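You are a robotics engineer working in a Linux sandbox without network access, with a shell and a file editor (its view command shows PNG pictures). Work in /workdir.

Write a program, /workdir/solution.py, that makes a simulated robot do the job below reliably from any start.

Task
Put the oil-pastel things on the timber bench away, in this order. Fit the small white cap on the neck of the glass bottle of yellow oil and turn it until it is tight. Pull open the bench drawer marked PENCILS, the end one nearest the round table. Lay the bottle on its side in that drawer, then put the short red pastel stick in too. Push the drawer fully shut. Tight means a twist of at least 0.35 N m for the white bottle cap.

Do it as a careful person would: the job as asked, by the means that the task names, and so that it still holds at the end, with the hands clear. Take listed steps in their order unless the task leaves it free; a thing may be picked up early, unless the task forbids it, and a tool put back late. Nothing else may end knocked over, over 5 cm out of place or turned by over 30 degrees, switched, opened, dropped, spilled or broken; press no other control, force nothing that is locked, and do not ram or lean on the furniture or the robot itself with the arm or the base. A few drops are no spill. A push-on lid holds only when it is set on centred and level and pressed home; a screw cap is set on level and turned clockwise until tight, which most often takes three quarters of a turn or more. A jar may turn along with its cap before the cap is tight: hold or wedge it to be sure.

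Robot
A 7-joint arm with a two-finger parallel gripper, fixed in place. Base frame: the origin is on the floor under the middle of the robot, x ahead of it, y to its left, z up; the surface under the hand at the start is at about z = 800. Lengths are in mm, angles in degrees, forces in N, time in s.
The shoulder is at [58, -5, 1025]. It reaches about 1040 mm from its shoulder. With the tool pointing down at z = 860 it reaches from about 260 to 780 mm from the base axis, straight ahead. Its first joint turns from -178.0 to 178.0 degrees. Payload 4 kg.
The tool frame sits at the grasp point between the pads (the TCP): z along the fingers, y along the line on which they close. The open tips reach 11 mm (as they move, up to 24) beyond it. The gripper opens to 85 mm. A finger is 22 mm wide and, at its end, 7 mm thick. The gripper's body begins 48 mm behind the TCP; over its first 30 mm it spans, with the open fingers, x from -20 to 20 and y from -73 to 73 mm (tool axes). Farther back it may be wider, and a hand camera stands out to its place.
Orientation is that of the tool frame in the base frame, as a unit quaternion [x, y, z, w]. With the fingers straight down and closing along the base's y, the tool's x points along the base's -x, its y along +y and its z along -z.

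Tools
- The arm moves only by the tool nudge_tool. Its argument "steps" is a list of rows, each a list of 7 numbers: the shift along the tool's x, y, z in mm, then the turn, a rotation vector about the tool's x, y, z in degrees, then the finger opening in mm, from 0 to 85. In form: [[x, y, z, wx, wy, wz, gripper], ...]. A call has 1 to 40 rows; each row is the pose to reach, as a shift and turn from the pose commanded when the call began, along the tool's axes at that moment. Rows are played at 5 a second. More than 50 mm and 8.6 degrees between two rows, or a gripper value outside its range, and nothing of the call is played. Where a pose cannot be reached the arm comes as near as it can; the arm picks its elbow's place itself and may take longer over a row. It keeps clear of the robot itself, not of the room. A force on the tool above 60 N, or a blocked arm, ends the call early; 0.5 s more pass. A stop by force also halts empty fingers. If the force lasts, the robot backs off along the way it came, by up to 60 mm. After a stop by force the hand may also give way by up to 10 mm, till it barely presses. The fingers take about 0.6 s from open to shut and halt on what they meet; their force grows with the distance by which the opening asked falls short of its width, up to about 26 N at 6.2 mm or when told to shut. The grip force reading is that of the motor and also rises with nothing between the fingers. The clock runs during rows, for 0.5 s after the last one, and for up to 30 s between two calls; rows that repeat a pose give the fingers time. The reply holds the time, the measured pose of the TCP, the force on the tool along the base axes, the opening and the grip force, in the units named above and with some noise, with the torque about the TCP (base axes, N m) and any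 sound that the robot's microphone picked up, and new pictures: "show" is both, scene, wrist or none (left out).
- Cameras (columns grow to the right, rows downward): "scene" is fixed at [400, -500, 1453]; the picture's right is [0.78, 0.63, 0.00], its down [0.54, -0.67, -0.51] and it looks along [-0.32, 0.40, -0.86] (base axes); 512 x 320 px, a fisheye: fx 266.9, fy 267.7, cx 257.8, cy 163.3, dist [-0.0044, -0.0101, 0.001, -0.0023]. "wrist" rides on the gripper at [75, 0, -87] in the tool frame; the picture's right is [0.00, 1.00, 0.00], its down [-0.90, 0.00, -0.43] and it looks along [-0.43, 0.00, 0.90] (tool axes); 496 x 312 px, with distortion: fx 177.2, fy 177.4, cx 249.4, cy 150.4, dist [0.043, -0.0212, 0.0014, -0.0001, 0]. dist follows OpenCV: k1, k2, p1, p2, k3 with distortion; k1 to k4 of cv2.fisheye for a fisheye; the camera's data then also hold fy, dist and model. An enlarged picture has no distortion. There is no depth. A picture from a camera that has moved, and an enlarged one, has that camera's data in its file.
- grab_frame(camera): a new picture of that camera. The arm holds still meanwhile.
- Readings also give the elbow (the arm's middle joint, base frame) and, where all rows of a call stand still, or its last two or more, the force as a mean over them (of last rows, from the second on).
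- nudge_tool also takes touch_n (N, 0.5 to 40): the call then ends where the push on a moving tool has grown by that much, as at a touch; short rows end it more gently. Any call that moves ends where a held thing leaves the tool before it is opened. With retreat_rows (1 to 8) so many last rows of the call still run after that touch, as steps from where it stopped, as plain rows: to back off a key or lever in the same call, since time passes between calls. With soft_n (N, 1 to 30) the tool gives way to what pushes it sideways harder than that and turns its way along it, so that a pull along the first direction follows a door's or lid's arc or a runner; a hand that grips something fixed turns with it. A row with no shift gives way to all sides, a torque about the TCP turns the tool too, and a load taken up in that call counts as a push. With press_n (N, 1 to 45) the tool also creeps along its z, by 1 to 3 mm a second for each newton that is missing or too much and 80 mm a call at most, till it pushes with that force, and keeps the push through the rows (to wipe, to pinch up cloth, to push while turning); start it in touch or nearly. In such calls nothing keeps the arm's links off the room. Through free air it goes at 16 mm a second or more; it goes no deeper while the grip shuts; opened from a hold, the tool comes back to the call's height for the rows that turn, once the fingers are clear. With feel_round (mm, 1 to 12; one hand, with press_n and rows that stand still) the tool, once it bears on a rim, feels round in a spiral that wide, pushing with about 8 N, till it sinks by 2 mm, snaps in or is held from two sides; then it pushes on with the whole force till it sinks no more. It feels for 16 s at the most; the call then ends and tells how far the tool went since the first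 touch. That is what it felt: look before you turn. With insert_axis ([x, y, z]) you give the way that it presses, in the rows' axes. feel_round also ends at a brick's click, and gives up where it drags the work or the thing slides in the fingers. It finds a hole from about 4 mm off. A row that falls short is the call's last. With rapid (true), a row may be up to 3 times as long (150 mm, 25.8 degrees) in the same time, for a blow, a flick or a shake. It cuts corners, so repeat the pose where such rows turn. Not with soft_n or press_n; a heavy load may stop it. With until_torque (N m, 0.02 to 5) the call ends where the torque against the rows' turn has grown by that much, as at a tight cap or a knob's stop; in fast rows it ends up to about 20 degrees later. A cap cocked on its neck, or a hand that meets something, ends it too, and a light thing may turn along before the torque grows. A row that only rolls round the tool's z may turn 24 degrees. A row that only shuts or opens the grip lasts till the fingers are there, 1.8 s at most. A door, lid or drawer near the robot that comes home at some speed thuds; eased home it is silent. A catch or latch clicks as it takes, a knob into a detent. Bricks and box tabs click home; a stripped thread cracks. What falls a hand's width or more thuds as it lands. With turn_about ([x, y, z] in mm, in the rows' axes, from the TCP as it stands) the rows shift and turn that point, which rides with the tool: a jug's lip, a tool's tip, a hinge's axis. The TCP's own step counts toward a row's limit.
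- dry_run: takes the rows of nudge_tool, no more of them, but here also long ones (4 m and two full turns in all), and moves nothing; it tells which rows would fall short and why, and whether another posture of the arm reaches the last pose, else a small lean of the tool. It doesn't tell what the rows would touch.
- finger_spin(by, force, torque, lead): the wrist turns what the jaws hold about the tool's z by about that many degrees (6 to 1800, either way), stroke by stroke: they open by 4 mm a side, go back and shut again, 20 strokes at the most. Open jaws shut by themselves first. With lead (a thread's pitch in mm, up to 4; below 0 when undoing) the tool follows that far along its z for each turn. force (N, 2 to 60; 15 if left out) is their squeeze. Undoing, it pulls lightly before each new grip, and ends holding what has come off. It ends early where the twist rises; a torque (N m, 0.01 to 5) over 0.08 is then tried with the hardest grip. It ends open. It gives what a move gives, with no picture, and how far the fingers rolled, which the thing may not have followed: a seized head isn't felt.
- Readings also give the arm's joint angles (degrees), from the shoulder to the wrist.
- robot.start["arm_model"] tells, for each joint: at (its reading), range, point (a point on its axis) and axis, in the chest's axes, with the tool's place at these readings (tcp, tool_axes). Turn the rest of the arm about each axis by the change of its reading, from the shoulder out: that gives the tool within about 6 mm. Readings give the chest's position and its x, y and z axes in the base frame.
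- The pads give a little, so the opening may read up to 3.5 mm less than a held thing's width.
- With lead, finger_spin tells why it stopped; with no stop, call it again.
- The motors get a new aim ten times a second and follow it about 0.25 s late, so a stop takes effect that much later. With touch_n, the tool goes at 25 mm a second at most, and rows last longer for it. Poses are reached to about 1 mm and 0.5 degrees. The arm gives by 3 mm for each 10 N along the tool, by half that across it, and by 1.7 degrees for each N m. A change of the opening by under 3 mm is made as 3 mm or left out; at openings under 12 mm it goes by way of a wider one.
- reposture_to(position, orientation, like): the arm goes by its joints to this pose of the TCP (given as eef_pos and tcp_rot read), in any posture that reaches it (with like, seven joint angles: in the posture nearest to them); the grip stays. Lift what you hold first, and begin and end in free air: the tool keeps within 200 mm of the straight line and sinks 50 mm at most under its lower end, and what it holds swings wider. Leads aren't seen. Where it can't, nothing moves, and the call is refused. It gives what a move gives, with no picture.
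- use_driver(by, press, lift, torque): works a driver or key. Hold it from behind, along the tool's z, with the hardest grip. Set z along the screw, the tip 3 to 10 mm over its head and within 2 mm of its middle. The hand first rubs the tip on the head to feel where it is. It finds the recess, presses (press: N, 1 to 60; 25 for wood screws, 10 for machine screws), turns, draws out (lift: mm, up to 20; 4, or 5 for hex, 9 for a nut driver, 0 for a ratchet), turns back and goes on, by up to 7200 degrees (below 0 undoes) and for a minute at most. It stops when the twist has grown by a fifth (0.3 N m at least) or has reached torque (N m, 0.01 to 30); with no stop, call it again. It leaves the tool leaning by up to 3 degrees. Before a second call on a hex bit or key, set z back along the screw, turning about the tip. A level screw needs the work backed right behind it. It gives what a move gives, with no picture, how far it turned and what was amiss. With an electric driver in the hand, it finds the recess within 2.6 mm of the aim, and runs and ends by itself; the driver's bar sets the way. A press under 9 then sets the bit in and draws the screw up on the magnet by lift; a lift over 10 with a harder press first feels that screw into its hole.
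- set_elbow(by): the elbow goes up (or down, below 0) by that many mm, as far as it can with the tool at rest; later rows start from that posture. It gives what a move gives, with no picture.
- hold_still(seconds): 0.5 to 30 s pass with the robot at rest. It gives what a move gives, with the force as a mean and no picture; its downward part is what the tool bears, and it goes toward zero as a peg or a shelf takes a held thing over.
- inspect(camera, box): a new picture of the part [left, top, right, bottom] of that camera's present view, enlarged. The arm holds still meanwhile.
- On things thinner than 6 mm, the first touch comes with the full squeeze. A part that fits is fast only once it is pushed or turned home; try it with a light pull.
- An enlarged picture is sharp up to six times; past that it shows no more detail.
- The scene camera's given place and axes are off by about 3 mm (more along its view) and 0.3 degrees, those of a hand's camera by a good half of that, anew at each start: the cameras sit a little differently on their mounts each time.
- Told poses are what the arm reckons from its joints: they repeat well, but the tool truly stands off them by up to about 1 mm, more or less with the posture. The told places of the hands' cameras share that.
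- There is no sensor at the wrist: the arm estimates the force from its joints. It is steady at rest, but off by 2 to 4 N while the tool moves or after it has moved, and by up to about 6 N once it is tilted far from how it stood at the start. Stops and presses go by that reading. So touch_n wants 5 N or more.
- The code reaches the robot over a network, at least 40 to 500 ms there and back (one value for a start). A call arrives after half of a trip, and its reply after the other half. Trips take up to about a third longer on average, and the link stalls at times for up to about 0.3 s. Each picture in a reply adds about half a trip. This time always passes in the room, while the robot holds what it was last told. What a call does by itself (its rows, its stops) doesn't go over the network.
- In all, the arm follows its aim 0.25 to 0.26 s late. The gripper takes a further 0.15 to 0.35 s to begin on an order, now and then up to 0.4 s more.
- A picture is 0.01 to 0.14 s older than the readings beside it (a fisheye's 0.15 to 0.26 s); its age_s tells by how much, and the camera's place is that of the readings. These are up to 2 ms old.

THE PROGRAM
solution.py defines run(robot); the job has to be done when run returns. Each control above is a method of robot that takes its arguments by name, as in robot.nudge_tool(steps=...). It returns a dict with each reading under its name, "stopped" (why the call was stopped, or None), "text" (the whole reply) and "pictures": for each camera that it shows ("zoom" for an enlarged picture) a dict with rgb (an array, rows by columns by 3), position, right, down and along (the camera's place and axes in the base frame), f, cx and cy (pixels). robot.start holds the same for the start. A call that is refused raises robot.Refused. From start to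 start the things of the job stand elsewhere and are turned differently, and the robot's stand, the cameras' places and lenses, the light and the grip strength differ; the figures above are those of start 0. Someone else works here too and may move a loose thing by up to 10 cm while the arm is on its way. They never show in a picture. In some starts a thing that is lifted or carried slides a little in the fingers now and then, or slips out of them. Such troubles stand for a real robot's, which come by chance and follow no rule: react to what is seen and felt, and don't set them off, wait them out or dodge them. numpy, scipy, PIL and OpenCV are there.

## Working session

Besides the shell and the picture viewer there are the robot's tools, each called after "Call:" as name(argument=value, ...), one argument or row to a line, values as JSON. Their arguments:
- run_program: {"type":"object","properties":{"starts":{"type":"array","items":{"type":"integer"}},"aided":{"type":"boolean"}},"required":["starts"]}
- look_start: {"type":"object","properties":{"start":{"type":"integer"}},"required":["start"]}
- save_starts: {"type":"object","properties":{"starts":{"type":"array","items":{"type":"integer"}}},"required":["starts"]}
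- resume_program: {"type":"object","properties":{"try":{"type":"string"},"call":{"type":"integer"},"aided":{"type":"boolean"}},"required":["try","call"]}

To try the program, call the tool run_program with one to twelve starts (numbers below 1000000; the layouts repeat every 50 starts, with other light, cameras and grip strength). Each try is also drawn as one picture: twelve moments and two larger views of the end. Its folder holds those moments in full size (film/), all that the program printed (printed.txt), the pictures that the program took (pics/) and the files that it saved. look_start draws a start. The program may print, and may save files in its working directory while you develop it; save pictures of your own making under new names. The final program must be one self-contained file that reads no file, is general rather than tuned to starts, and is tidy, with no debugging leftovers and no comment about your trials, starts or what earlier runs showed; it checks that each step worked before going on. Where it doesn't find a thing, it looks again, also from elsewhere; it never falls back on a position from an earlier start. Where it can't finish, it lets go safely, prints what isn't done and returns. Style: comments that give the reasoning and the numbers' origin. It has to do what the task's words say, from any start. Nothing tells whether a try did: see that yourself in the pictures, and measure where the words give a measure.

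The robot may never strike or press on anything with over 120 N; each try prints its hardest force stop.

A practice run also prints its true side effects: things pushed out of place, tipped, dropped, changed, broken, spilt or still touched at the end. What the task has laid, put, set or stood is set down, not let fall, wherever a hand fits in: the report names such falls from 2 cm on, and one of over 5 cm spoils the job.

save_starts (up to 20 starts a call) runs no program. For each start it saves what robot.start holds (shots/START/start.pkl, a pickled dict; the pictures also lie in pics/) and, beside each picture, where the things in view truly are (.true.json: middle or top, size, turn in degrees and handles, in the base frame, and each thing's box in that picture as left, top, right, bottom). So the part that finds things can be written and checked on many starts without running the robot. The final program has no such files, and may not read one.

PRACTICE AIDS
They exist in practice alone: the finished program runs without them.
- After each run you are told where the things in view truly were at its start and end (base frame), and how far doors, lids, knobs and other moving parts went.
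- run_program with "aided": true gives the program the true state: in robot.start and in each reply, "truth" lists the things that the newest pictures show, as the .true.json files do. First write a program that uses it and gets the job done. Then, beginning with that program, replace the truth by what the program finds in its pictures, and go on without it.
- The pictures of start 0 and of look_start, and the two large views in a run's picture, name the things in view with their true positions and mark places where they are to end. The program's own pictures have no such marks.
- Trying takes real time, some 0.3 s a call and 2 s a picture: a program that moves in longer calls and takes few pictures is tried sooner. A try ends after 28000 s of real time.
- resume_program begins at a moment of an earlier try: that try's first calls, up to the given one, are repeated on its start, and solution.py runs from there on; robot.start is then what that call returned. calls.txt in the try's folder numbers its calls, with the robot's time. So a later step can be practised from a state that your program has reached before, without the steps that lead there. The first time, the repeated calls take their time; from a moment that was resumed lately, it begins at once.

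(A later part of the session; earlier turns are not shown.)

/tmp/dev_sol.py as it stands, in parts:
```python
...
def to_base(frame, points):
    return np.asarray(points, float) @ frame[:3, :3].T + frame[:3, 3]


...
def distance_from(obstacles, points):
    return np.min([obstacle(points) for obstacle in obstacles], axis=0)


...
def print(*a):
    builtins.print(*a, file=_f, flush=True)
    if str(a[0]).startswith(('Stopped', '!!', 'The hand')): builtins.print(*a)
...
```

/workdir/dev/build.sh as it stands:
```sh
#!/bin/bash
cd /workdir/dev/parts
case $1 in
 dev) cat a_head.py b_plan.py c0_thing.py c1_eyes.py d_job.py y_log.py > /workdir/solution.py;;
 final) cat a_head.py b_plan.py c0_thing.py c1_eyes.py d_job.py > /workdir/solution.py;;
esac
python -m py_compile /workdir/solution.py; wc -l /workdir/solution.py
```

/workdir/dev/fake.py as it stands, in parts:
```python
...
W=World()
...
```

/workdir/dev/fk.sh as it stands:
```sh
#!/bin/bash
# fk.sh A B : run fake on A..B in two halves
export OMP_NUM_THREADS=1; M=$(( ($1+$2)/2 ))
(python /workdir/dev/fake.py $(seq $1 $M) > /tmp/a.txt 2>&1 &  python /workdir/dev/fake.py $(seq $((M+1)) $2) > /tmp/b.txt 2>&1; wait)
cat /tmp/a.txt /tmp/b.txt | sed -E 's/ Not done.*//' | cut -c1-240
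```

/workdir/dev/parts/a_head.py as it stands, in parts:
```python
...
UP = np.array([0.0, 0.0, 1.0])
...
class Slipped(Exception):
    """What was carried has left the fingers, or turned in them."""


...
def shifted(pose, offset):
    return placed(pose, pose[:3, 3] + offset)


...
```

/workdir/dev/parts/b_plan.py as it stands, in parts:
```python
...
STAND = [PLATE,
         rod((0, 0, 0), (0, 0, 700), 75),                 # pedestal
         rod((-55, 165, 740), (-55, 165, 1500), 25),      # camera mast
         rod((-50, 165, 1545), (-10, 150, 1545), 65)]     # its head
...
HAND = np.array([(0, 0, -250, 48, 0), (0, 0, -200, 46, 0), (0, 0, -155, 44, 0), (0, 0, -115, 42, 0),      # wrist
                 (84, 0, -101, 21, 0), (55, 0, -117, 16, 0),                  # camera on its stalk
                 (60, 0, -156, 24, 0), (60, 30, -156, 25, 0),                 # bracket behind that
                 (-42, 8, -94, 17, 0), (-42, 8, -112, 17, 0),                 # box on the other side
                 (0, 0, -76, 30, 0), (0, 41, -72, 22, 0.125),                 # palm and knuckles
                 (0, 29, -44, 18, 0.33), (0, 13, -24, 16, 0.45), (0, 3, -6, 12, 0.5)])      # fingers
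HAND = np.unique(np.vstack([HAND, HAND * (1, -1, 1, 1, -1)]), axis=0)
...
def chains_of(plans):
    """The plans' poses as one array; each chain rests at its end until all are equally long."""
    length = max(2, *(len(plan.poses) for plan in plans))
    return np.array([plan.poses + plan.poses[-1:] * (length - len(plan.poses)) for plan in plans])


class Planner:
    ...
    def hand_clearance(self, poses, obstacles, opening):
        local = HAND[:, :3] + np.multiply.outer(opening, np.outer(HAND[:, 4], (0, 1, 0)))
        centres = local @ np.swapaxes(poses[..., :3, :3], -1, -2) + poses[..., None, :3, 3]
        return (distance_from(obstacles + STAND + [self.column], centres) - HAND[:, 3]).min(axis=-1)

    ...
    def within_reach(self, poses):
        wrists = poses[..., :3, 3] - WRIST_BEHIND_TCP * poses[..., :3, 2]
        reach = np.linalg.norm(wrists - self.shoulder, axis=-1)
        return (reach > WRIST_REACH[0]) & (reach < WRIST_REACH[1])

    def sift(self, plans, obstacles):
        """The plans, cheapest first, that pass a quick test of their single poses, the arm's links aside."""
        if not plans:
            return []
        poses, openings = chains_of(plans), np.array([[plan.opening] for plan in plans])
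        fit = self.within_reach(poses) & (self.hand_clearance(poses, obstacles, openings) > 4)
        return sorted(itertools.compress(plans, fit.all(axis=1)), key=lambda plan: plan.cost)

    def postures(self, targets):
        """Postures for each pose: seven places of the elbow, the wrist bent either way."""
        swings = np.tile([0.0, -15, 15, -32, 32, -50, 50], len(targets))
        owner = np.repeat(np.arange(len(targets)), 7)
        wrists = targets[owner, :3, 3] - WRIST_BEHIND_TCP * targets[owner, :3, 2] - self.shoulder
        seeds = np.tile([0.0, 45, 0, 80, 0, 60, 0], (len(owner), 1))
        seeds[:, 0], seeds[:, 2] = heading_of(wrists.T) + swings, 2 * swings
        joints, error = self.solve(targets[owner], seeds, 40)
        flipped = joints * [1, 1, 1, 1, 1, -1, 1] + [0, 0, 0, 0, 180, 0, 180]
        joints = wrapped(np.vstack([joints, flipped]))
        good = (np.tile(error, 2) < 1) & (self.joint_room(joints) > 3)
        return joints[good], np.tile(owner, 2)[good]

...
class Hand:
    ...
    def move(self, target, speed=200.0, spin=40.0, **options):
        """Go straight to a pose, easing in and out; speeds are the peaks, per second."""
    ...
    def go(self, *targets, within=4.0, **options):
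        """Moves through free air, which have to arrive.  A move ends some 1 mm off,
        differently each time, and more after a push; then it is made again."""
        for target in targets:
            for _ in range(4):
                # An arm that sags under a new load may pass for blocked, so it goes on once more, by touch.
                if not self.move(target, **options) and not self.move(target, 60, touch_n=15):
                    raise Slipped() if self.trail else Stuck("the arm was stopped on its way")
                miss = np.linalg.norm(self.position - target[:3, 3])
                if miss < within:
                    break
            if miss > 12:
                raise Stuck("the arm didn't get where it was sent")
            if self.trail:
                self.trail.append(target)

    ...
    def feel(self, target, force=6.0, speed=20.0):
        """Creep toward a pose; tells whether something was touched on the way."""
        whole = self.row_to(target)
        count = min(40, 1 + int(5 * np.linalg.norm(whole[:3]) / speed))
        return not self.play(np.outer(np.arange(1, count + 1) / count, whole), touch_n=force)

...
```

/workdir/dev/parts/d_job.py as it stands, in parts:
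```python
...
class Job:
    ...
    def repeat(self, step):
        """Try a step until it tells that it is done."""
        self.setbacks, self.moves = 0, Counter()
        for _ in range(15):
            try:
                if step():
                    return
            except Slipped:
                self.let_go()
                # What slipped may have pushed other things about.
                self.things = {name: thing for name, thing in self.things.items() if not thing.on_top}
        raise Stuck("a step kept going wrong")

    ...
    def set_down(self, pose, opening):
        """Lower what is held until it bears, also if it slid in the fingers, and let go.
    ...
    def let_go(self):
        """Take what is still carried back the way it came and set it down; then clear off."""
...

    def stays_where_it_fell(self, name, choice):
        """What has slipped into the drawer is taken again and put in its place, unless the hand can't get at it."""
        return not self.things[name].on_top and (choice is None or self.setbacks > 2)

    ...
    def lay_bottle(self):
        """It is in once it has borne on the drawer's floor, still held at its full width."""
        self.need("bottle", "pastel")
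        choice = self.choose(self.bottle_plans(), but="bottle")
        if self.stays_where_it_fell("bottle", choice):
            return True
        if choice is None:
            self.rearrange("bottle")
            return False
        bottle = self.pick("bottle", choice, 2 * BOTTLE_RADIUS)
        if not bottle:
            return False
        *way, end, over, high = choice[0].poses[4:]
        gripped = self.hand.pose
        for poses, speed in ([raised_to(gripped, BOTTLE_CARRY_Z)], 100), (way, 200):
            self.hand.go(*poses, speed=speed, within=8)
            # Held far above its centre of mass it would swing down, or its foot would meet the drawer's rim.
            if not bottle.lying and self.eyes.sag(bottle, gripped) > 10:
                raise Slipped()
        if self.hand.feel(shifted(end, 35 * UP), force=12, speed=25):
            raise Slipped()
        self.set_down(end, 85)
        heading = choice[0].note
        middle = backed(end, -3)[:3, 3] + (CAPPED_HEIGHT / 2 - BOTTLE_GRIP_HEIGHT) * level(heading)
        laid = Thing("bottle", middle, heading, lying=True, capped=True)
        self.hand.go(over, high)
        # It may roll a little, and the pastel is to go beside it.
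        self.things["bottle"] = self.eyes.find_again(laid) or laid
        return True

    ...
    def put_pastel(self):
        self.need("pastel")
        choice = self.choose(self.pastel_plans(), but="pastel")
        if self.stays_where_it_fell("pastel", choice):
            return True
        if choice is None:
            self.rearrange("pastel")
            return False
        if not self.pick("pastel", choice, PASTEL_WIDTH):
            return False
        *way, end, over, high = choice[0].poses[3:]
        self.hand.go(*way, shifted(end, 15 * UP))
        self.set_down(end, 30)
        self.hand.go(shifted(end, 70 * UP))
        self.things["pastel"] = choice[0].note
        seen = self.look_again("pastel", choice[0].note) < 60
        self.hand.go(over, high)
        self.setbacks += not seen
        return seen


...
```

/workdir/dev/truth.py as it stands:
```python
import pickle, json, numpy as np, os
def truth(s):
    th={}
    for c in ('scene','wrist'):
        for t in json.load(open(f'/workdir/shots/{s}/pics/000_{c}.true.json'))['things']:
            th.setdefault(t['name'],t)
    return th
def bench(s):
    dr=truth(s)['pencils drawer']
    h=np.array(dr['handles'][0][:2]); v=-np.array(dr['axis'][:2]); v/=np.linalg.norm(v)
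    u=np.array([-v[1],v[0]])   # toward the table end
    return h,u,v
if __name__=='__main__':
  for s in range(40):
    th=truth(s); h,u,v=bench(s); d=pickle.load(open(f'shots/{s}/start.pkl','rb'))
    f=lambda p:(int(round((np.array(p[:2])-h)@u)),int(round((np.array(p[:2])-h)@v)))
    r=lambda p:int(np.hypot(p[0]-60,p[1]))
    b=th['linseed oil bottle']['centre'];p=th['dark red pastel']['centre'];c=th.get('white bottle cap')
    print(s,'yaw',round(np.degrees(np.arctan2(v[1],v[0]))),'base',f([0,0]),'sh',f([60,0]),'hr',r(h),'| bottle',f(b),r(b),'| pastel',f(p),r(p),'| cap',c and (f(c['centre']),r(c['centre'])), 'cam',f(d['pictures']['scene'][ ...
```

View /workdir/view/m.png

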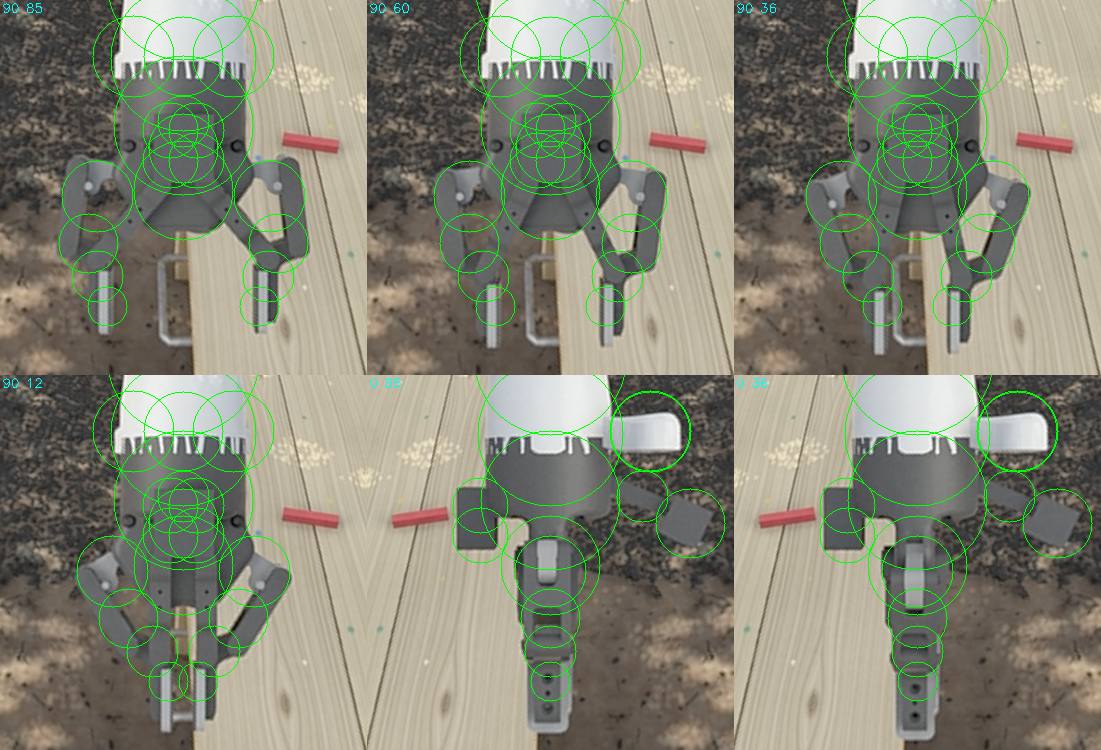

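```bash
cd /workdir/dev && python - <<'E'
p='parts/b_plan.py'; s=open(p).read()
old=s[s.index("    def sift("):s.index("    def postures(")]
new='''    def sift(self, plans, obstacles):
        """The plans that pass a quick test of their single poses, the arm's links aside; the most promising first."""
        if not plans:
            return []
        poses, (openings, costs) = chains_of(plans), np.array([(plan.opening, plan.cost) for plan in plans]).T
        gaps = self.hand_clearance(poses, obstacles, openings[:, None]).min(axis=1)
        fit = self.within_reach(poses).all(axis=1) & (gaps > 4)
        return [plans[index] for index in np.argsort(costs - np.minimum(gaps, 20), kind="stable") if fit[index]]

'''
s=s.replace(old,new); open(p,'w').write(s)
p='parts/d_job.py'; s=open(p).read()
old='''                self.let_go()
                # What slipped'''
new='''                self.let_go()
                self.setbacks += 1
                # What slipped'''
assert old in s; s=s.replace(old,new)
old='''        if self.hand.feel(shifted(end, 35 * UP), force=12, speed=25):
            raise Slipped()
        self.set_down(end, 85)
'''
new='''        self.lower_into_drawer(end, 35, 85)
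'''
assert old in s; s=s.replace(old,new)
old='''        self.hand.go(*way, shifted(end, 15 * UP))
        self.set_down(end, 30)
'''
new='''        self.hand.go(*way)
        self.lower_into_drawer(end, 15, 30)
'''
assert old in s; s=s.replace(old,new)
old='''    def stays_where_it_fell('''
new='''    def lower_into_drawer(self, end, height, opening):
        """There is little room, so the hand feels its way.  Above that height nothing is to be touched."""
        if self.hand.feel(shifted(end, height * UP), force=12, speed=25):
            raise Slipped()
        self.set_down(end, opening)

    def stays_where_it_fell('''
s=s.replace(old,new); open(p,'w').write(s)
p='parts/a_head.py'; s=open(p).read()
s=s.replace('"""What was carried has left the fingers, or turned in them."""','"""What was carried has left the fingers, has slid in them, or has met something."""'); open(p,'w').write(s)
E
sed -n 36,125p fake.py; ./fk.sh 0 49
```

```text
< truncated: earlier output is in /tmp/bash_jobs.1000/fb9efab9fe23/stdout >
slide_drawer' in st else 44 if 'set_down' in st else 11)]; stop='touch'
        for k,r in enumerate(steps):
            T=P@make_pose(r[:3],Rotation.from_rotvec(r[3:6],degrees=True).as_matrix())
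            q,e=s.pl.solve(T[None],s.q[None],8); s.q=q[0]; s.t+=.2
            if k%3==0 or k==len(steps)-1: s.check(st)
        g=W.job.hand.opening; s.t+=.8; P=s.P()
        if g==0 and 'grip' in st:
            if 'pick' in st:
                s.w=st['pick']['width']; t=W.things[st['pick']['name']]
                s.held=(t.name,to_local(P,t.middle),(level(t.heading) if t.lying else -UP if t.inverted else UP)@P[:3,:3])
            elif 'take_handle' in st: s.w=10
        elif g>0:
            s.w=g
            if s.held:
                n,m,a=s.held; s.held=None; a=P[:3,:3]@a; m=to_base(P,m); t=W.things[n]._replace(middle=m,heading=heading_of(a),lying=abs(a[2])<.5,capped=W.job.capped,inverted=a[2]<-.5)
                if m[2]>930: del W.things[n]
                else:
                    t=t.resting_on(BENCH_Z if m[2]>790 else DRAWER_FLOOR_Z)
                    if n=='bottle' and t.lying:
                        x,y,_=to_local(W.bench,t.middle); W.log.append(f'[bottle {x:.0f},{y-DRAWER_Y:.0f} h{wrapped(t.heading-W.job.inward):.0f} pull {W.job.pulled:.0f}]')
                        t=t._replace(middle=t.middle+W.rng.uniform(-18,18)*level(t.heading+90))
                    W.things[n]=t
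        return s.reply(stop)
    def reposture_to(s,position,orientation,like):
        s.t+=abs(np.array(like)-s.q).max()/20; s.q=np.array(like); return s.reply()
_choose=Planner.choose
def choose(self,plans,*a,**k):
    t=time.time(); r=_choose(self,plans,*a,**k); n=sys._getframe(2).f_code.co_name; W.tmax=max(W.tmax,time.time()-t)
    if n not in('run','look_from_above','handle_choice'):
        nm=sys._getframe(2).f_locals['thing'].name if n=='rearrange' else ''
        if n=='cap_bottle' and sys._getframe(2).f_locals['fallen']: n='LY' if W.job.things['cap'].lying else 'INV'
        W.log.append((f"B:{nm}" if nm else n[:3])+('=X' if r is None else f'{r[0].cost:.0f}'))
    return r
Planner.choose=choose
_init=Job.__init__
def init(self,r): _init(self,r); W.job=self
Job.__init__=init
def setup(s,seed):
    th=TR.truth(s); h,u,v=TR.bench(s); rng=W.rng=np.random.default_rng(seed)
    W.bench=make_pose([*(h+25*v+280*u),0],np.array([[*v,0],[*u,0],[0,0,1]]).T)
    b=th['linseed oil bottle']; p=th['dark red pastel']
    W.things={'bottle':Thing('bottle',at_height(b['centre'],871.5)),'cap':Thing('cap',to_base(W.bench,(130,-97,811))),'pastel':Thing('pastel',np.array(p['centre']),p['yaw']+90,True)}
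    W.move=None if seed<50 else rng.choice(['bottle','cap','pastel'])
    if seed>=100:
        while True:
            T={'bottle':Thing('bottle',to_base(W.bench,(rng.uniform(30,490),rng.uniform(-400,-22),871.5))),'cap':Thing('cap',to_base(W.bench,(130,-97,811))),
               'pastel':Thing('pastel',to_base(W.bench,(rng.uniform(30,380),rng.uniform(-580,-100),806)),rng.uniform(0,180),True)}
            x,y,_=to_local(W.bench,T['pastel'].middle)
            if (x<CLUTTER_X-35 or y>CLUTTER_Y+35) and all(apart(t.middle,(60,0))<995 for t in T.values()) and all(apart(a.middle,b.middle)>75 for a,b in itertools.combinations(T.values(),2)): break
        W.things=T
    if seed>=1000:
        while True:
            c=Thing('cap',to_base(W.bench,(130,-97,811))+rng.uniform(0,150)*level(rng.uniform(0,360)),rng.uniform(0,360),seed%3>0,False,seed%3==0).resting_on(800); x,y,_=to_local(W.bench,c.middle)
            if x>20 and y<-20 and all(apart(c.middle,W.things[n].middle)>60 for n in ('bottle','pastel')): break
        W.things['cap']=c; W.move=None
    W.log=[]; W.warn=0; W.tmax=0
if __name__=='__main__':
    for s in map(int,sys.argv[1:]):
        setup(s%50,s); r=Fake(pickle.load(open(f'/workdir/shots/{s%50}/start.pkl','rb'))); t=time.time()
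        run(r); print(s,f't{r.t:.0f} cpu{time.time()-t:.0f}/{W.tmax:.0f} c{r.minc:.0f} j{r.minj:.0f}',' '.join(W.log),flush=True)
Still running in the background as job /tmp/bash_jobs.1000/fb9efab9fe23 (pid 16921).
```

```bash
ls /tmp/bash_jobs.1000/fb9efab9fe23/; cat /tmp/bash_jobs.1000/fb9efab9fe23/rc; ps aux | grep fake.py | head -3; cat /tmp/a.txt /tmp/b.txt | sed -E 's/ Not done.*//' | cut -c1-200
```

```text
pid
rc
stderr
stdout
waiter
0
agent    17074  0.0  0.0   4320  2676 ?        S    17:55   0:00 grep fake.py
Stopped: a step kept going wrong.
0 t989 cpu42/2 c13 j8 fin0 fin0 fin0 B:bottle15 cap=X B:cap13 cap1 lay11 [bottle -115,-50 h150 pull 280] put2 put3 put7 put8 put3 put4 put5 put3 put3 put6 put9 put5 put3 put3 put9
Stopped: a step kept going wrong.
1 t993 cpu30/2 c17 j13 fin0 fin0 fin0 cap=X B:cap13 cap1 lay9 [bottle -166,50 h-30 pull 300] put15 put11 put13 put14 put14 put17 put12 put13 put12 put18 put14 put16 put22 put16 put18
Stopped: a step kept going wrong.
2 t957 cpu43/2 c17 j16 fin0 fin0 fin0 B:bottle16 cap=X B:cap13 cap1 lay8 [bottle -166,50 h-30 pull 300] put=X B:pastel17 put5 put6 put8 put5 put10 put15 put5 put10 put5 put12 put14 put5 put4 put9
Stopped: a step kept going wrong.
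3 t967 cpu42/2 c17 j17 fin0 fin0 fin0 B:bottle22 cap0 lay9 [bottle -166,-50 h30 pull 300] put12 put15 put10 put10 put13 put15 put14 put15 put17 put11 put13 put13 put18 put9 put12
Stopped: a step kept going wrong.
4 t990 cpu43/2 c18 j14 fin0 fin0 fin0 B:bottle14 cap=X B:cap27 cap2 lay10 [bottle -166,50 h-30 pull 300] put3 put5 put6 put8 put5 put7 put10 put8 put12 put11 put15 put14 put13 put12 put13
Stopped: a step kept going wrong.
5 t1003 cpu43/2 c13 j16 fin0 fin0 fin0 B:bottle15 cap=X B:cap49 cap1 lay8 [bottle -166,50 h-30 pull 300] put3 put7 put10 put9 put9 put6 put10 put8 put12 put9 put9 put10 put12 put8 put11
Stopped: a step kept going wrong.
6 t970 cpu38/2 c15 j14 fin0 fin0 fin0 B:bottle17 cap=X B:cap20 cap0 lay10 [bottle -166,50 h-30 pull 300] put10 put11 put12 put12 put14 put13 put11 put17 put13 put15 put14 put7 put13 put8 put14
Stopped: a step kept going wrong.
7 t948 cpu38/1 c13 j13 fin0 fin0 fin0 B:bottle18 cap=X B:cap19 cap1 lay9 [bottle -166,50 h-30 pull 300] put3 put4 put4 put7 put5 put4 put6 put6 put6 put8 put8 put8 put2 put8 put7
Stopped: a step kept going wrong.
8 t957 cpu21/1 c10 j13 fin0 fin0 fin0 B:bottle16 cap0 lay13 [bottle -130,-27 h60 pull 270] put11 put15 put12 put17 put24 put22 put14 put14 put14 put17 put14 put16 put20 put18 put24
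Stopped: a step kept going wrong.
9 t962 cpu46/2 c17 j13 fin0 fin0 fin0 B:bottle16 cap=X B:cap19 cap1 lay8 [bottle -166,50 h-30 pull 300] put=X B:pastel18 put1 put3 put4 put3 put4 put4 put2 put4 put2 put2 put6 put4 put4 put2
Stopped: a step kept going wrong.
10 t912 cpu36/2 c17 j17 fin0 fin0 fin0 cap1 lay9 [bottle -122,50 h-150 pull 300] put9 put10 put8 put9 put11 put10 put11 put11 put13 put10 put15 put20 put12 put16 put15
Stopped: a step kept going wrong.
11 t1035 cpu43/2 c13 j10 fin0 fin0 fin0 B:bottle16 cap=X B:cap14 cap0 lay10 [bottle -115,-50 h150 pull 280] put2 put5 put10 put9 put6 put4 put9 put10 put13 put4 put10 put13 put8 put15 put12
Stopped: a step kept going wrong.
12 t960 cpu44/2 c17 j15 fin0 fin0 fin0 B:bottle31 cap0 lay8 [bottle -166,50 h-30 pull 300] put6 put7 put7 put10 put9 put12 put10 put7 put11 put10 put6 put9 put10 put8 put13
Stopped: a step kept going wrong.
13 t964 cpu34/2 c6 j13 fin0 fin0 fin0 B:bottle21 cap0 lay13 [bottle -165,37 h0 pull 300] put=X B:pastel18 put12 put13 put11 put12 put11 put11 put13 put11 put12 put16 put14 put15 put16 put14
Stopped: a step kept going wrong.
14 t923 cpu31/2 c6 j15 fin0 fin0 fin0 B:bottle21 cap0 lay17 [bottle -165,37 h0 pull 300] put12 put10 put11 put11 put13 put11 put10 put13 put16 put12 put16 put12 put17 put14 put13
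Stopped: a step kept going wrong.
15 t937 cpu47/2 c17 j12 fin0 fin0 fin0 cap0 lay9 [bottle -166,-50 h30 pull 300] put=X B:pastel21 put9 put3 put1 put11 put9 put12 put2 put9 put8 put7 put12 put4 put13 put7
Stopped: a step kept going wrong.
16 t1053 cpu25/1 c10 j8 fin0 fin0 fin0 B:bottle=X B:pastel23 B:bottle24 cap0 lay12 [bottle -130,27 h-60 pull 270] put10 put12 put15 put23 put11 put17 put21 put10 put19 put9 put20 put8 put10 put17 put1
Stopped: a step kept going wrong.
17 t968 cpu45/2 c17 j13 fin0 fin0 fin0 B:bottle15 cap=X B:cap30 cap1 lay8 [bottle -166,50 h-30 pull 300] put4 put7 put8 put6 put12 put8 put10 put10 put14 put11 put9 put10 put13 put13 put10
Stopped: a step kept going wrong.
18 t908 cpu43/2 c16 j12 fin0 fin0 fin0 B:bottle22 cap2 lay8 [bottle -166,-50 h30 pull 300] put=X B:pastel24 put3 put1 put6 put5 put5 put8 put4 put10 put7 put7 put8 put10 put4 put10
Stopped: a step kept going wrong.
19 t939 cpu46/2 c17 j14 fin0 fin0 fin0 B:bottle20 cap0 lay8 [bottle -166,-50 h30 pull 300] put=X B:pastel18 put0 put5 put4 put7 put3 put3 put7 put7 put10 put5 put6 put10 put11 put11
Stopped: a step kept going wrong.
20 t967 cpu46/2 c17 j13 fin0 fin0 fin0 B:bottle15 cap=X B:cap15 cap1 lay8 [bottle -166,50 h-30 pull 300] put=X B:pastel18 put3 put6 put6 put9 put9 put3 put10 put5 put6 put10 put11 put10 put8 put8
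Stopped: a step kept going wrong.
21 t924 cpu47/2 c13 j13 fin0 fin0 fin0 cap=X B:cap45 cap0 lay12 [bottle -96,-50 h150 pull 280] put=X B:pastel22 put2 put4 put2 put3 put2 put9 put3 put5 put6 put4 put3 put5 put10 put4
Stopped: a step kept going wrong.
22 t957 cpu32/2 c15 j16 fin0 fin0 fin0 B:bottle21 cap0 lay8 [bottle -143,37 h0 pull 300] put9 put9 put10 put10 put11 put11 put11 put13 put9 put10 put13 put12 put10 put10 put13
Stopped: a step kept going wrong.
23 t995 cpu20/2 c9 j15 fin0 fin0 fin0 B:bottle16 cap=X B:cap12 cap1 lay15 [bottle -92,-27 h120 pull 230] put11 put15 put14 put16 put11 put12 put8 put12 put11 put12 put15 put11 put12 put14 put25
Stopped: a step kept going wrong.
24 t970 cpu42/2 c13 j10 fin0 fin0 fin0 B:bottle15 cap=X B:cap12 cap0 lay10 [bottle -115,-50 h150 pull 280] put6 put5 put4 put7 put4 put10 put9 put8 put9 put10 put5 put6 put14 put4 put9
Stopped: a step kept going wrong.
25 t918 cpu43/2 c16 j12 fin0 fin0 fin0 B:bottle24 cap0 lay9 [bottle -166,-50 h30 pull 300] put=X B:pastel23 put2 put4 put2 put5 put3 put6 put2 put4 put8 put5 put4 put5 put4 put1
Stopped: a step kept going wrong.
26 t997 cpu31/2 c17 j13 fin0 fin0 fin0 B:bottle16 cap=X B:cap12 cap0 lay8 [bottle -166,50 h-30 pull 300] put14 put14 put15 put14 put17 put14 put11 put16 put14 put14 put20 put14 put11 put19 put17
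Stopped: a step kept going wrong.
27 t967 cpu22/2 c9 j19 fin0 fin0 fin0 B:bottle16 cap0 lay14 [bottle -103,-27 h120 pull 260] put9 put11 put10 put23 put12 put17 put10 put7 put12 put31 put9 put9 put24 put11 put12
Stopped: a step kept going wrong.
28 t939 cpu21/2 c9 j10 fin0 fin0 fin0 B:bottle16 cap0 lay18 [bottle -124,-27 h60 pull 260] put12 put13 put8 put13 put12 put14 put16 put15 put12 put13 put10 put10 put8 put12 put11
Stopped: a step kept going wrong.
29 t1005 cpu28/2 c18 j16 fin0 fin0 fin0 B:bottle15 cap=X B:cap13 cap1 lay8 [bottle -166,50 h-30 pull 300] put11 put11 put12 put13 put14 put14 put22 put13 put11 put21 put16 put12 put10 put15 put14
Stopped: a step kept going wrong.
30 t969 cpu39/2 c17 j12 fin0 fin0 fin0 B:bottle13 cap=X B:cap13 cap0 lay8 [bottle -166,50 h-30 pull 300] put6 put5 put5 put8 put5 put9 put5 put3 put6 put14 put14 put8 put13 put11 put9
Stopped: a step kept going wrong.
31 t967 cpu39/2 c17 j15 fin0 fin0 fin0 B:bottle23 cap0 lay8 [bottle -166,-50 h30 pull 300] put=X B:pastel24 put9 put9 put10 put7 put11 put7 put13 put9 put7 put14 put13 put9 put14 put15
Stopped: a step kept going wrong.
32 t958 cpu41/2 c17 j14 fin0 fin0 fin0 B:bottle13 cap=X B:cap12 cap1 lay8 [bottle -166,50 h-30 pull 300] put=X B:pastel19 put8 put9 put8 put8 put10 put11 put9 put5 put9 put12 put12 put11 put10 put11
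Stopped: a step kept going wrong.
33 t991 cpu28/1 c18 j15 fin0 fin0 fin0 B:bottle16 cap0 lay8 [bottle -166,-50 h30 pull 300] put14 put12 put13 put15 put14 put16 put15 put15 put15 put15 put12 put16 put17 put15 put15
Stopped: a step kept going wrong.
34 t907 cpu30/1 c9 j13 fin0 fin0 fin0 cap1 lay8 [bottle -166,50 h-30 pull 300] put10 put11 put11 put12 put13 put14 put10 put13 put17 put16 put11 put11 put16 put14 put12
Stopped: a step kept going wrong.
35 t1006 cpu18/1 c10 j6 fin0 fin0 fin0 B:bottle14 cap=X B:cap16 cap1 lay15 [bottle -95,-27 h120 pull 240] put=X B:pastel23 put13 put15 put14 put16 put15 put18 put18 put20 put15 put18 put34 put29 put32
Stopped: a step kept going wrong.
36 t975 cpu44/2 c17 j14 fin0 fin0 fin0 B:bottle15 cap=X B:cap12 cap1 lay8 [bottle -166,50 h-30 pull 300] put=X B:pastel25 put9 put9 put10 put10 put4 put9 put6 put11 put11 put7 put10 put9 put11 put6
Stopped: a step kept going wrong.
37 t946 cpu38/2 c17 j16 fin0 fin0 fin0 B:bottle17 cap=X B:cap11 cap0 lay10 [bottle -166,-50 h30 pull 300] put0 put7 put11 put11 put11 put7 put9 put11 put1 put7 put9 put1 put11 put15 put12
Stopped: a step kept going wrong.
38 t991 cpu29/2 c17 j14 fin0 fin0 fin0 B:bottle12 cap=X B:cap16 cap0 lay10 [bottle -166,50 h-30 pull 300] put12 put14 put14 put12 put15 put15 put17 put13 put20 put14 put11 put15 put12 put16 put16
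Stopped: a step kept going wrong.
39 t887 cpu36/2 c15 j15 fin0 fin0 fin0 B:bottle19 cap0 lay9 [bottle -122,50 h-150 pull 300] put5 put7 put10 put9 put6 put8 put9 put10 put11 put10 put7 put13 put11 put10 put11
Stopped: a step kept going wrong.
40 t984 cpu23/2 c18 j14 fin0 fin0 fin0 B:bottle34 cap0 lay8 [bottle -166,-50 h30 pull 300] put13 put15 put12 put12 put14 put17 put20 put13 put19 put21 put19 put12 put19 put13 put17
Stopped: a step kept going wrong.
41 t972 cpu24/1 c9 j10 fin0 fin0 fin0 B:bottle23 cap2 lay8 [bottle -122,50 h-150 pull 300] put10 put12 put12 put11 put12 put14 put14 put15 put18 put13 put13 put24 put12 put15 put14
Stopped: a step kept going wrong.
42 t943 cpu42/2 c15 j12 fin0 fin0 fin0 B:bottle47 cap2 lay13 [bottle -122,-31 h150 pull 300] put0 put5 put6 put7 put9 put2 put5 put12 put8 put9 put6 put8 put4 put5 put0
Stopped: a step kept going wrong.
43 t1010 cpu46/3 c17 j14 fin0 fin0 fin0 B:bottle13 cap=X B:cap16 cap1 lay8 [bottle -166,50 h-30 pull 300] put8 put8 put10 put10 put10 put11 put11 put13 put11 put14 put10 put9 put12 put13 put12
Stopped: a step kept going wrong.
44 t953 cpu47/2 c17 j12 fin0 fin0 fin0 cap=X B:cap21 cap1 lay14 [bottle -166,-50 h30 pull 300] put3 put0 put6 put3 put4 put7 put3 put4 put7 put7 put6 put4 put5 put7 put1
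Stopped: a step kept going wrong.
45 t973 cpu38/2 c17 j12 fin0 fin0 fin0 B:bottle49 cap=X B:cap21 cap1 lay8 [bottle -166,50 h-30 pull 300] put2 put4 put5 put3 put4 put5 put6 put9 put7 put6 put12 put4 put10 put6 put4
Stopped: a step kept going wrong.
46 t911 cpu39/2 c17 j15 fin0 fin0 fin0 B:bottle23 cap0 lay8 [bottle -166,-50 h30 pull 300] put=X B:pastel18 put7 put6 put8 put8 put12 put9 put11 put10 put11 put6 put10 put10 put12 put15
Stopped: a step kept going wrong.
47 t1038 cpu23/2 c9 j15 fin0 fin0 fin0 B:bottle15 cap=X B:cap12 cap1 lay15 [bottle -92,-27 h120 pull 230] put11 put12 put13 put19 put13 put9 put14 put13 put19 put14 put18 put15 put34 put24 put22
Stopped: a step kept going wrong.
48 t965 cpu32/2 c13 j15 fin0 fin0 fin0 cap=X B:cap=X B:bottle14 cap=X B:cap16 cap1 lay9 [bottle -166,50 h-30 pull 300] put12 put15 put12 put11 put18 put15 put17 put16 put17 put13 put14 put20 put12 put
Stopped: a step kept going wrong.
49 t955 cpu48/2 c12 j8 fin0 fin0 fin0 cap=X B:cap12 cap1 lay8 [bottle -166,50 h-30 pull 300] put9 put11 put10 put11 put10 put15 put13 put10 put13 put12 put12 put14 put12 put19 put15
```

```bash
cd /workdir/dev && sed -n 43,60p fake.py; grep -n "lower_into_drawer" -A3 parts/d_job.py | head -30
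```

```text
    def check(s,st):
        j=W.job
        if j.bench is None: return
        keep=j.things; name=s.held[0] if s.held else st.get('pick',{}).get('name') or getattr(st.get('move_on_bench',{}).get('moved'),'name',None)
        j.things={k:t for k,t in W.things.items() if k!=name and not (k=='bottle' and ('cap_bottle' in st and 'rearrange' not in st and 'pick' not in st or 'lay_bottle' in st)) and not (k=='pastel' and 'put_pastel' in st) and not (k=='cap' and 'let_go' in st)}
        ob=j.obstacles(drawer='slide_drawer' not in st); j.things=keep
        c=s.pl.clearance(s.q[None],ob,min(j.hand.opening or s.w,85))[0]; jr=s.pl.joint_room(s.q)
        if (c<-2 or jr<1) and W.warn<2: W.warn+=1; W.log.append(f"!!{'<'.join(list(st)[3:7])} c{c:.0f} j{jr:.0f}")
        s.minc=min(s.minc,c); s.minj=min(s.minj,jr)
    def nudge_tool(s,steps,**kw):
        P=s.P(); st=stack()
        steps=np.array(steps); d=np.diff(np.vstack([np.zeros(7),steps]),axis=0)
        assert len(steps)<=40,len(steps)
        assert np.linalg.norm(d[:,:3],axis=1).max()<50 and (np.linalg.norm(d[:,3:6],axis=1).max()<8.6 or abs(d[:,:5]).max()==0)
        stop=None; s.M=0.5*('press_n' in kw)
        if 'feel' in st and 'pick' not in st and 'take_handle' not in st and not ('lay_bottle' in st and 'set_down' not in st and 'rearrange' not in st):
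            L=np.linalg.norm(steps[-1,:3]); steps=steps[np.linalg.norm(steps[:,:3],axis=1)<=L-(24 if 'slide_drawer' in st else 44 if 'set_down' in st else 11)]; stop='touch'
        for k,r in enumerate(steps):
628:    def lower_into_drawer(self, end, height, opening):
629-        """There is little room, so the hand feels its way.  Above that height nothing is to be touched."""
630-        if self.hand.feel(shifted(end, height * UP), force=12, speed=25):
631-            raise Slipped()
--
705:        self.lower_into_drawer(end, 35, 85)
706-        heading = choice[0].note
707-        middle = backed(end, -3)[:3, 3] + (CAPPED_HEIGHT / 2 - BOTTLE_GRIP_HEIGHT) * level(heading)
708-        laid = Thing("bottle", middle, heading, lying=True, capped=True)
--
748:        self.lower_into_drawer(end, 15, 30)
749-        self.hand.go(shifted(end, 70 * UP))
750-        self.things["pastel"] = choice[0].note
751-        seen = self.look_again("pastel", choice[0].note) < 60
```

```bash
cd /workdir/dev && sed -i "s/not ('lay_bottle' in st and 'set_down' not in st and 'rearrange' not in st)/not ('lower_into_drawer' in st and 'set_down' not in st)/" fake.py && cat > fs.sh <<'E'
#!/bin/bash
# fs.sh A B : fake on A..B, only troubles and a summary
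/workdir/dev/fk.sh $1 $2 > /tmp/fk_$1.txt
grep -A1 "Stopped\|Traceback\|Error" /tmp/fk_$1.txt | cut -c1-200 | head -20; grep '!!' /tmp/fk_$1.txt | cut -c1-200 | head
echo "runs $(grep -c ' cpu' /tmp/fk_$1.txt) stopped $(grep -c Stopped /tmp/fk_$1.txt); least clearances: $(grep -o ' c-\?[0-9]\+ j' /tmp/fk_$1.txt | tr -d 'cj ' | sort -n | head -14 | tr '\n' ' '); longest: $(grep -o ' t[0-9]\+' /tmp/fk_$1.txt | tr -d 't ' | sort -n | tail -4 | tr '\n' ' ')"
E
chmod +x fs.sh; ./fs.sh 0 49; grep -E "^(13|14|23|47|8) " /tmp/fk_0.txt
```

```text
runs 50 stopped 0; least clearances: 3 5 5 8 9 9 9 9 11 11 11 12 12 12 ; longest: 312 314 321 357 
8 t266 cpu8/1 c19 j13 fin0 fin0 fin0 B:bottle16 cap0 lay13 [bottle -130,-27 h60 pull 270] put11
13 t288 cpu12/2 c5 j15 fin0 fin0 fin0 B:bottle21 cap0 lay13 [bottle -165,37 h0 pull 300] put=X B:pastel18 put12
14 t264 cpu9/2 c5 j15 fin0 fin0 fin0 B:bottle21 cap0 lay17 [bottle -165,37 h0 pull 300] put12
23 t287 cpu10/2 c9 j11 fin0 fin0 fin0 B:bottle16 cap=X B:cap12 cap1 lay15 [bottle -92,-27 h120 pull 230] put11
47 t288 cpu11/2 c9 j11 fin0 fin0 fin0 B:bottle15 cap=X B:cap12 cap1 lay15 [bottle -92,-27 h120 pull 230] put11
```

```bash
cd /workdir/dev && python - <<'E'
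p='fake.py'; s=open(p).read()
s=s.replace("        s.minc=min(s.minc,c);","""        h=s.pl.hand_clearance(s.P()[None],ob,min(j.hand.opening or s.w,85))[0]
        if h<getattr(s,'minh',(99,))[0]:
            P=s.P(); o=min(j.hand.opening or s.w,85); d=distance_from(ob+STAND+[s.pl.column],to_base(P,HAND[:,:3]+o*np.outer(HAND[:,4],(0,1,0))))-HAND[:,3]
            s.minh=(h,'<'.join(k for k in st if k in('pick','rearrange','lay_bottle','put_pastel','cap_bottle','open_drawer','shut_drawer','set_down','take_handle')),HAND[d.argmin(),:3].tolist())
        s.minc=min(s.minc,c);""")
s=s.replace("' '.join(W.log),flush=True)","' '.join(W.log),f'H{r.minh[0]:.0f}',*r.minh[1:],flush=True)")
open(p,'w').write(s)
E
./fs.sh 50 99; sed -E 's/^([0-9]+) .* H(-?[0-9]+) /\2 \1 /' /tmp/fk_50.txt | sort -n | head -16
```

```text
runs 50 stopped 0; least clearances: 3 5 5 7 8 8 9 9 9 11 12 12 12 12 ; longest: 326 328 359 361 
5 63 shut_drawer [0.0, -13.0, -24.0]
5 64 shut_drawer [0.0, -13.0, -24.0]
7 77 put_pastel [0.0, 41.0, -72.0]
8 61 shut_drawer [0.0, -3.0, -6.0]
8 73 set_down<put_pastel [-42.0, 8.0, -94.0]
8 85 set_down<put_pastel [-42.0, -8.0, -94.0]
9 84 pick<cap_bottle [-42.0, -8.0, -94.0]
9 91 pick<cap_bottle [0.0, -41.0, -72.0]
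9 97 set_down<put_pastel [0.0, -41.0, -72.0]
11 55 shut_drawer [0.0, 3.0, -6.0]
12 50 shut_drawer [0.0, -3.0, -6.0]
12 57 shut_drawer [0.0, 3.0, -6.0]
12 71 shut_drawer [0.0, 3.0, -6.0]
12 74 shut_drawer [0.0, 3.0, -6.0]
12 98 shut_drawer [0.0, 3.0, -6.0]
12 99 take_handle<open_drawer [0.0, 3.0, -6.0]
```

```bash
cd /workdir/dev && ./fs.sh 100 179; sed -E 's/^([0-9]+) .* H(-?[0-9]+) /\2 \1 /' /tmp/fk_100.txt | sort -n | head -12
```

```text
runs 80 stopped 0; least clearances: 3 4 4 5 5 5 5 6 7 8 8 8 8 9 ; longest: 330 331 354 367 
5 113 shut_drawer [0.0, -13.0, -24.0]
5 114 shut_drawer [0.0, -13.0, -24.0]
5 163 shut_drawer [0.0, -13.0, -24.0]
5 164 shut_drawer [0.0, -13.0, -24.0]
6 122 pick<cap_bottle [0.0, 41.0, -72.0]
7 177 put_pastel [0.0, 41.0, -72.0]
8 108 set_down<put_pastel [0.0, 41.0, -72.0]
8 123 set_down<put_pastel [-42.0, 8.0, -94.0]
8 142 pick<cap_bottle [-42.0, -8.0, -94.0]
8 174 shut_drawer [0.0, -3.0, -6.0]
9 139 pick<cap_bottle [-42.0, -8.0, -94.0]
9 147 set_down<put_pastel [0.0, -41.0, -72.0]
```

```bash
cd /workdir/dev && ./build.sh dev && ./fs.sh 1000 1039
```

```text
1769 /workdir/solution.py
runs 40 stopped 0; least clearances: 3 5 5 5 5 7 8 8 8 8 9 10 10 11 ; longest: 458 461 474 613 
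```

Call:
run_program(
  starts=[147,13,23],
  aided=true,
)

```text
start 147: the program ran to its end; ended at 381 s after 174 calls; force stops 0; side effects: none; picture: runs/063_start147/film.png
truly, at the start (base frame, mm): linseed oil bottle middle [738.0, 491.0, 871.0], turned -64.0 degrees; pencils drawer middle [597.0, 367.0, 670.0], slid to 0.0 (shut 0.0, open 340.0); dark red pastel middle [462.0, 218.0, 806.0], turned 56.0 degrees; raw linen canvas middle [775.0, 50.0, 809.0], turned -88.0 degrees; rags drawer middle [597.0, 22.0, 670.0], slid to 0.0 (shut 0.0, open 340.0)
truly, at the end (base frame, mm): pencils drawer middle [597.0, 367.0, 670.0], slid to 0.0 (shut 0.0, open 340.0)
truly, parts that move: pencils drawer slides from 0 (shut) to 340 (open) mm: 0 at the start, 0 to 228.7 on the way, 0 at the end; rags drawer slides from 0 (shut) to 340 (open) mm: 0 at the start, 0 to 0 on the way, 0 at the end; easel board turns from 0 (shut) to 65 (open) degrees: -0 at the start, -0 to -0 on the way, -0 at the end
!! again bottle [310.9 337.8 667. ] [323.9 344.8 667. ]

start 13: the program ran to its end; ended at 398 s after 169 calls; force stops 0; side effects: none; picture: runs/063_start13/film.png
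truly, at the start (base frame, mm): linseed oil bottle middle [853.0, -26.0, 871.0], turned 47.0 degrees; pencils drawer middle [799.0, -308.0, 670.0], slid to 0.0 (shut 0.0, open 340.0); dark red pastel middle [820.0, -214.0, 806.0], turned 134.0 degrees
truly, at the end (base frame, mm): pencils drawer middle [799.0, -308.0, 670.0], slid to 0.0 (shut 0.0, open 340.0)
truly, parts that move: pencils drawer slides from 0 (shut) to 340 (open) mm: 0 at the start, 0 to 299 on the way, 0 at the end; rags drawer slides from 0 (shut) to 340 (open) mm: 0 at the start, 0 to 0 on the way, 0 at the end

start 23: the program ran to its end; ended at 326 s after 173 calls; force stops 0; side effects: none; picture: runs/063_start23/film.png
truly, at the start (base frame, mm): linseed oil bottle middle [724.0, 553.0, 871.0], turned -101.0 degrees; pencils drawer middle [597.0, 367.0, 670.0], slid to 0.0 (shut 0.0, open 340.0); dark red pastel middle [614.0, 129.0, 806.0], turned -78.0 degrees
truly, at the end (base frame, mm): pencils drawer middle [597.0, 367.0, 670.0], slid to 0.0 (shut 0.0, open 340.0)
truly, parts that move: pencils drawer slides from 0 (shut) to 340 (open) mm: 0 at the start, 0 to 228.3 on the way, 0 at the end; rags drawer slides from 0 (shut) to 340 (open) mm: 0 at the start, 0 to 0 on the way, 0 at the end; easel board turns from 0 (shut) to 65 (open) degrees: -0 at the start, -0 to -0 on the way, -0 at the end
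```

```bash
cd /workdir/dev && cat > t69.py <<'E'
import glob,re,sys,numpy as np,collections
hits=[]
for f in sorted(glob.glob('/workdir/runs/%s/log.txt'%sys.argv[1])):
    if '060_start147' in f: continue
    for l in open(f):
        m=re.match(r'(\d+) t\d+ (\S+) p \[(.*?)\] F \[(.*?)\] M \[(.*?)\]',l)
        if not m: continue
        w=m.group(2); F=np.array(eval(m.group(4))); M=np.array(eval(m.group(5)))
        if re.match('turn_step|press|twist',w): continue
        if np.linalg.norm(F)>11 or np.linalg.norm(M)>1.5: hits.append((w,f.split('/')[-2],m.group(1),F.tolist(),M.tolist()))
c=collections.defaultdict(list)
for h in hits: c[h[0]].append(h[1:])
for w,v in c.items(): print(w,len(v),sorted(v,key=lambda x:-np.linalg.norm(x[2]))[:2])
E
python t69.py '0[3-6]*' | cut -c1-260
```

```text
nudge_tool<turn_step<tighten_cap<cap_bottle 546 [('033_start13', '75', [-2.0, 0.2, 46.4], [-0.06, 0.39, 0.55]), ('031_start6', '117', [0.1, 0.5, 46.3], [-0.27, 0.09, 0.43])]
nudge_tool<press<run_cap_down<cap_bottle 7 [('033_start20', '89', [-1.3, 3.4, 11.3], [-0.22, 0.31, -0.12]), ('034_start22', '153', [-4.3, 0.7, 10.8], [-0.04, -0.35, 0.02])]
nudge_tool<twist<run_cap_down<cap_bottle 3 [('032_start17', '89', [1.8, 0.4, 12.3], [-0.19, -0.37, 0.15]), ('033_start13', '52', [-4.5, 0.5, 11.5], [0.3, 0.21, 0.1])]
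nudge_tool<go<settle<set_cap_on<cap_bottle 1 [('032_start11', '117', [-1.3, 0.2, 11.0], [-0.11, 0.25, 0.08])]
slide_drawer<open_drawer 4 [('036_start187', '156', [8.7, 0.2, 7.8], [0.76, 0.85, -0.73]), ('046_start271', '93', [5.7, -9.6, 1.0], [0.25, 0.18, 0.46])]
slide_drawer<shut_drawer 3 [('035_start178', '203', [-1.3, 4.8, 12.7], [0.2, -0.21, -0.1]), ('038_start209', '210', [-3.7, 2.9, 11.6], [-0.07, 0.05, -0.37])]
grip<set_down<move_on_bench<rearrange<cap_bottle 1 [('042_start71304', '30', [7.0, -3.0, -1.3], [-0.14, 0.76, -1.39])]
go<move_on_bench<rearrange<cap_bottle 2 [('042_start71304', '31', [7.9, -3.1, -2.1], [-0.22, 0.71, -1.52]), ('042_start71304', '32', [6.5, -4.4, -1.8], [-0.18, 0.79, -1.29])]
go<take_handle<slide_drawer<open_drawer 2 [('042_start71304', '127', [6.7, -2.9, -0.6], [-0.04, 0.76, -1.41]), ('042_start71304', '125', [6.9, -2.0, -1.1], [-0.18, 0.84, -1.24])]
grip<take_handle<slide_drawer<open_drawer 1 [('042_start71304', '129', [6.8, -2.4, 2.5], [-0.26, 0.93, -1.58])]
reposture<travel<travel<pick<lay_bottle 2 [('042_start71304', '136', [7.6, -2.6, -1.3], [-0.07, 0.81, -1.47]), ('042_start71304', '135', [6.7, -3.8, -0.4], [0.07, 0.91, -1.5])]
grip<pick<lay_bottle 2 [('042_start71304', '137', [7.7, -2.8, -0.9], [-0.05, 0.83, -1.49]), ('042_start71304', '146', [6.0, -4.0, -2.2], [-0.21, 0.68, -1.35])]
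go<pick<lay_bottle 2 [('042_start71304', '142', [6.8, -2.6, -1.2], [-0.09, 0.89, -1.26]), ('042_start71304', '141', [6.6, -2.4, -0.8], [-0.19, 0.79, -1.39])]
reposture<reposture<travel<travel<take_handle<slide_drawer<shut_drawer 1 [('042_start71304', '184', [8.2, -2.6, -1.0], [-0.12, 0.86, -1.62])]
go<take_handle<slide_drawer<shut_drawer 2 [('042_start71304', '185', [6.4, -4.7, -1.1], [-0.1, 0.87, -1.28]), ('042_start71304', '187', [7.2, -2.5, -0.3], [-0.13, 0.85, -1.37])]
feel<take_handle<slide_drawer<shut_drawer 1 [('042_start71304', '188', [7.0, -4.3, -0.9], [-0.12, 0.93, -1.31])]
grip<take_handle<slide_drawer<shut_drawer 1 [('042_start71304', '189', [5.5, -5.6, 2.6], [-0.06, 1.0, -1.23])]
go<slide_drawer<shut_drawer 1 [('042_start71304', '193', [7.0, -2.2, -1.5], [-0.12, 0.82, -1.44])]
go<lay_bottle 1 [('046_start263', '132', [-2.7, -4.9, -10.2], [0.86, -0.86, 0.17])]
```

```bash
cd /workdir/dev && python - <<'E'
p='parts/b_plan.py'; s=open(p).read()
old='''                if not self.move(target, **options) and not self.move(target, 60, touch_n=15):
                    raise'''
new='''                ran = self.move(target, **options) or self.move(target, 60, touch_n=15)
                if not ran or np.linalg.norm(self.reading["force"]) > 25:      # free air reads up to 12 N
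                    raise'''
assert old in s; open(p,'w').write(s.replace(old,new))
E
grep -n "force" fake.py | cut -c1-220; ./build.sh dev; python fake.py 3
```

```text
42:        return {'eef_pos':P[:3,3].tolist(),'tcp_rot':Rotation.from_matrix(P[:3,:3]).as_quat().tolist(),'joint angles':s.q.tolist(),'grip_width':s.w,'stopped':stopped,'moment':[0,0,s.M],'force':[0,0,0]}
1770 /workdir/solution.py
3 t258 cpu11/2 c21 j14 fin0 fin0 fin0 B:bottle22 cap0 lay9 [bottle -166,-50 h30 pull 300] put12 H21 pick<cap_bottle [0.0, 3.0, -6.0]
```

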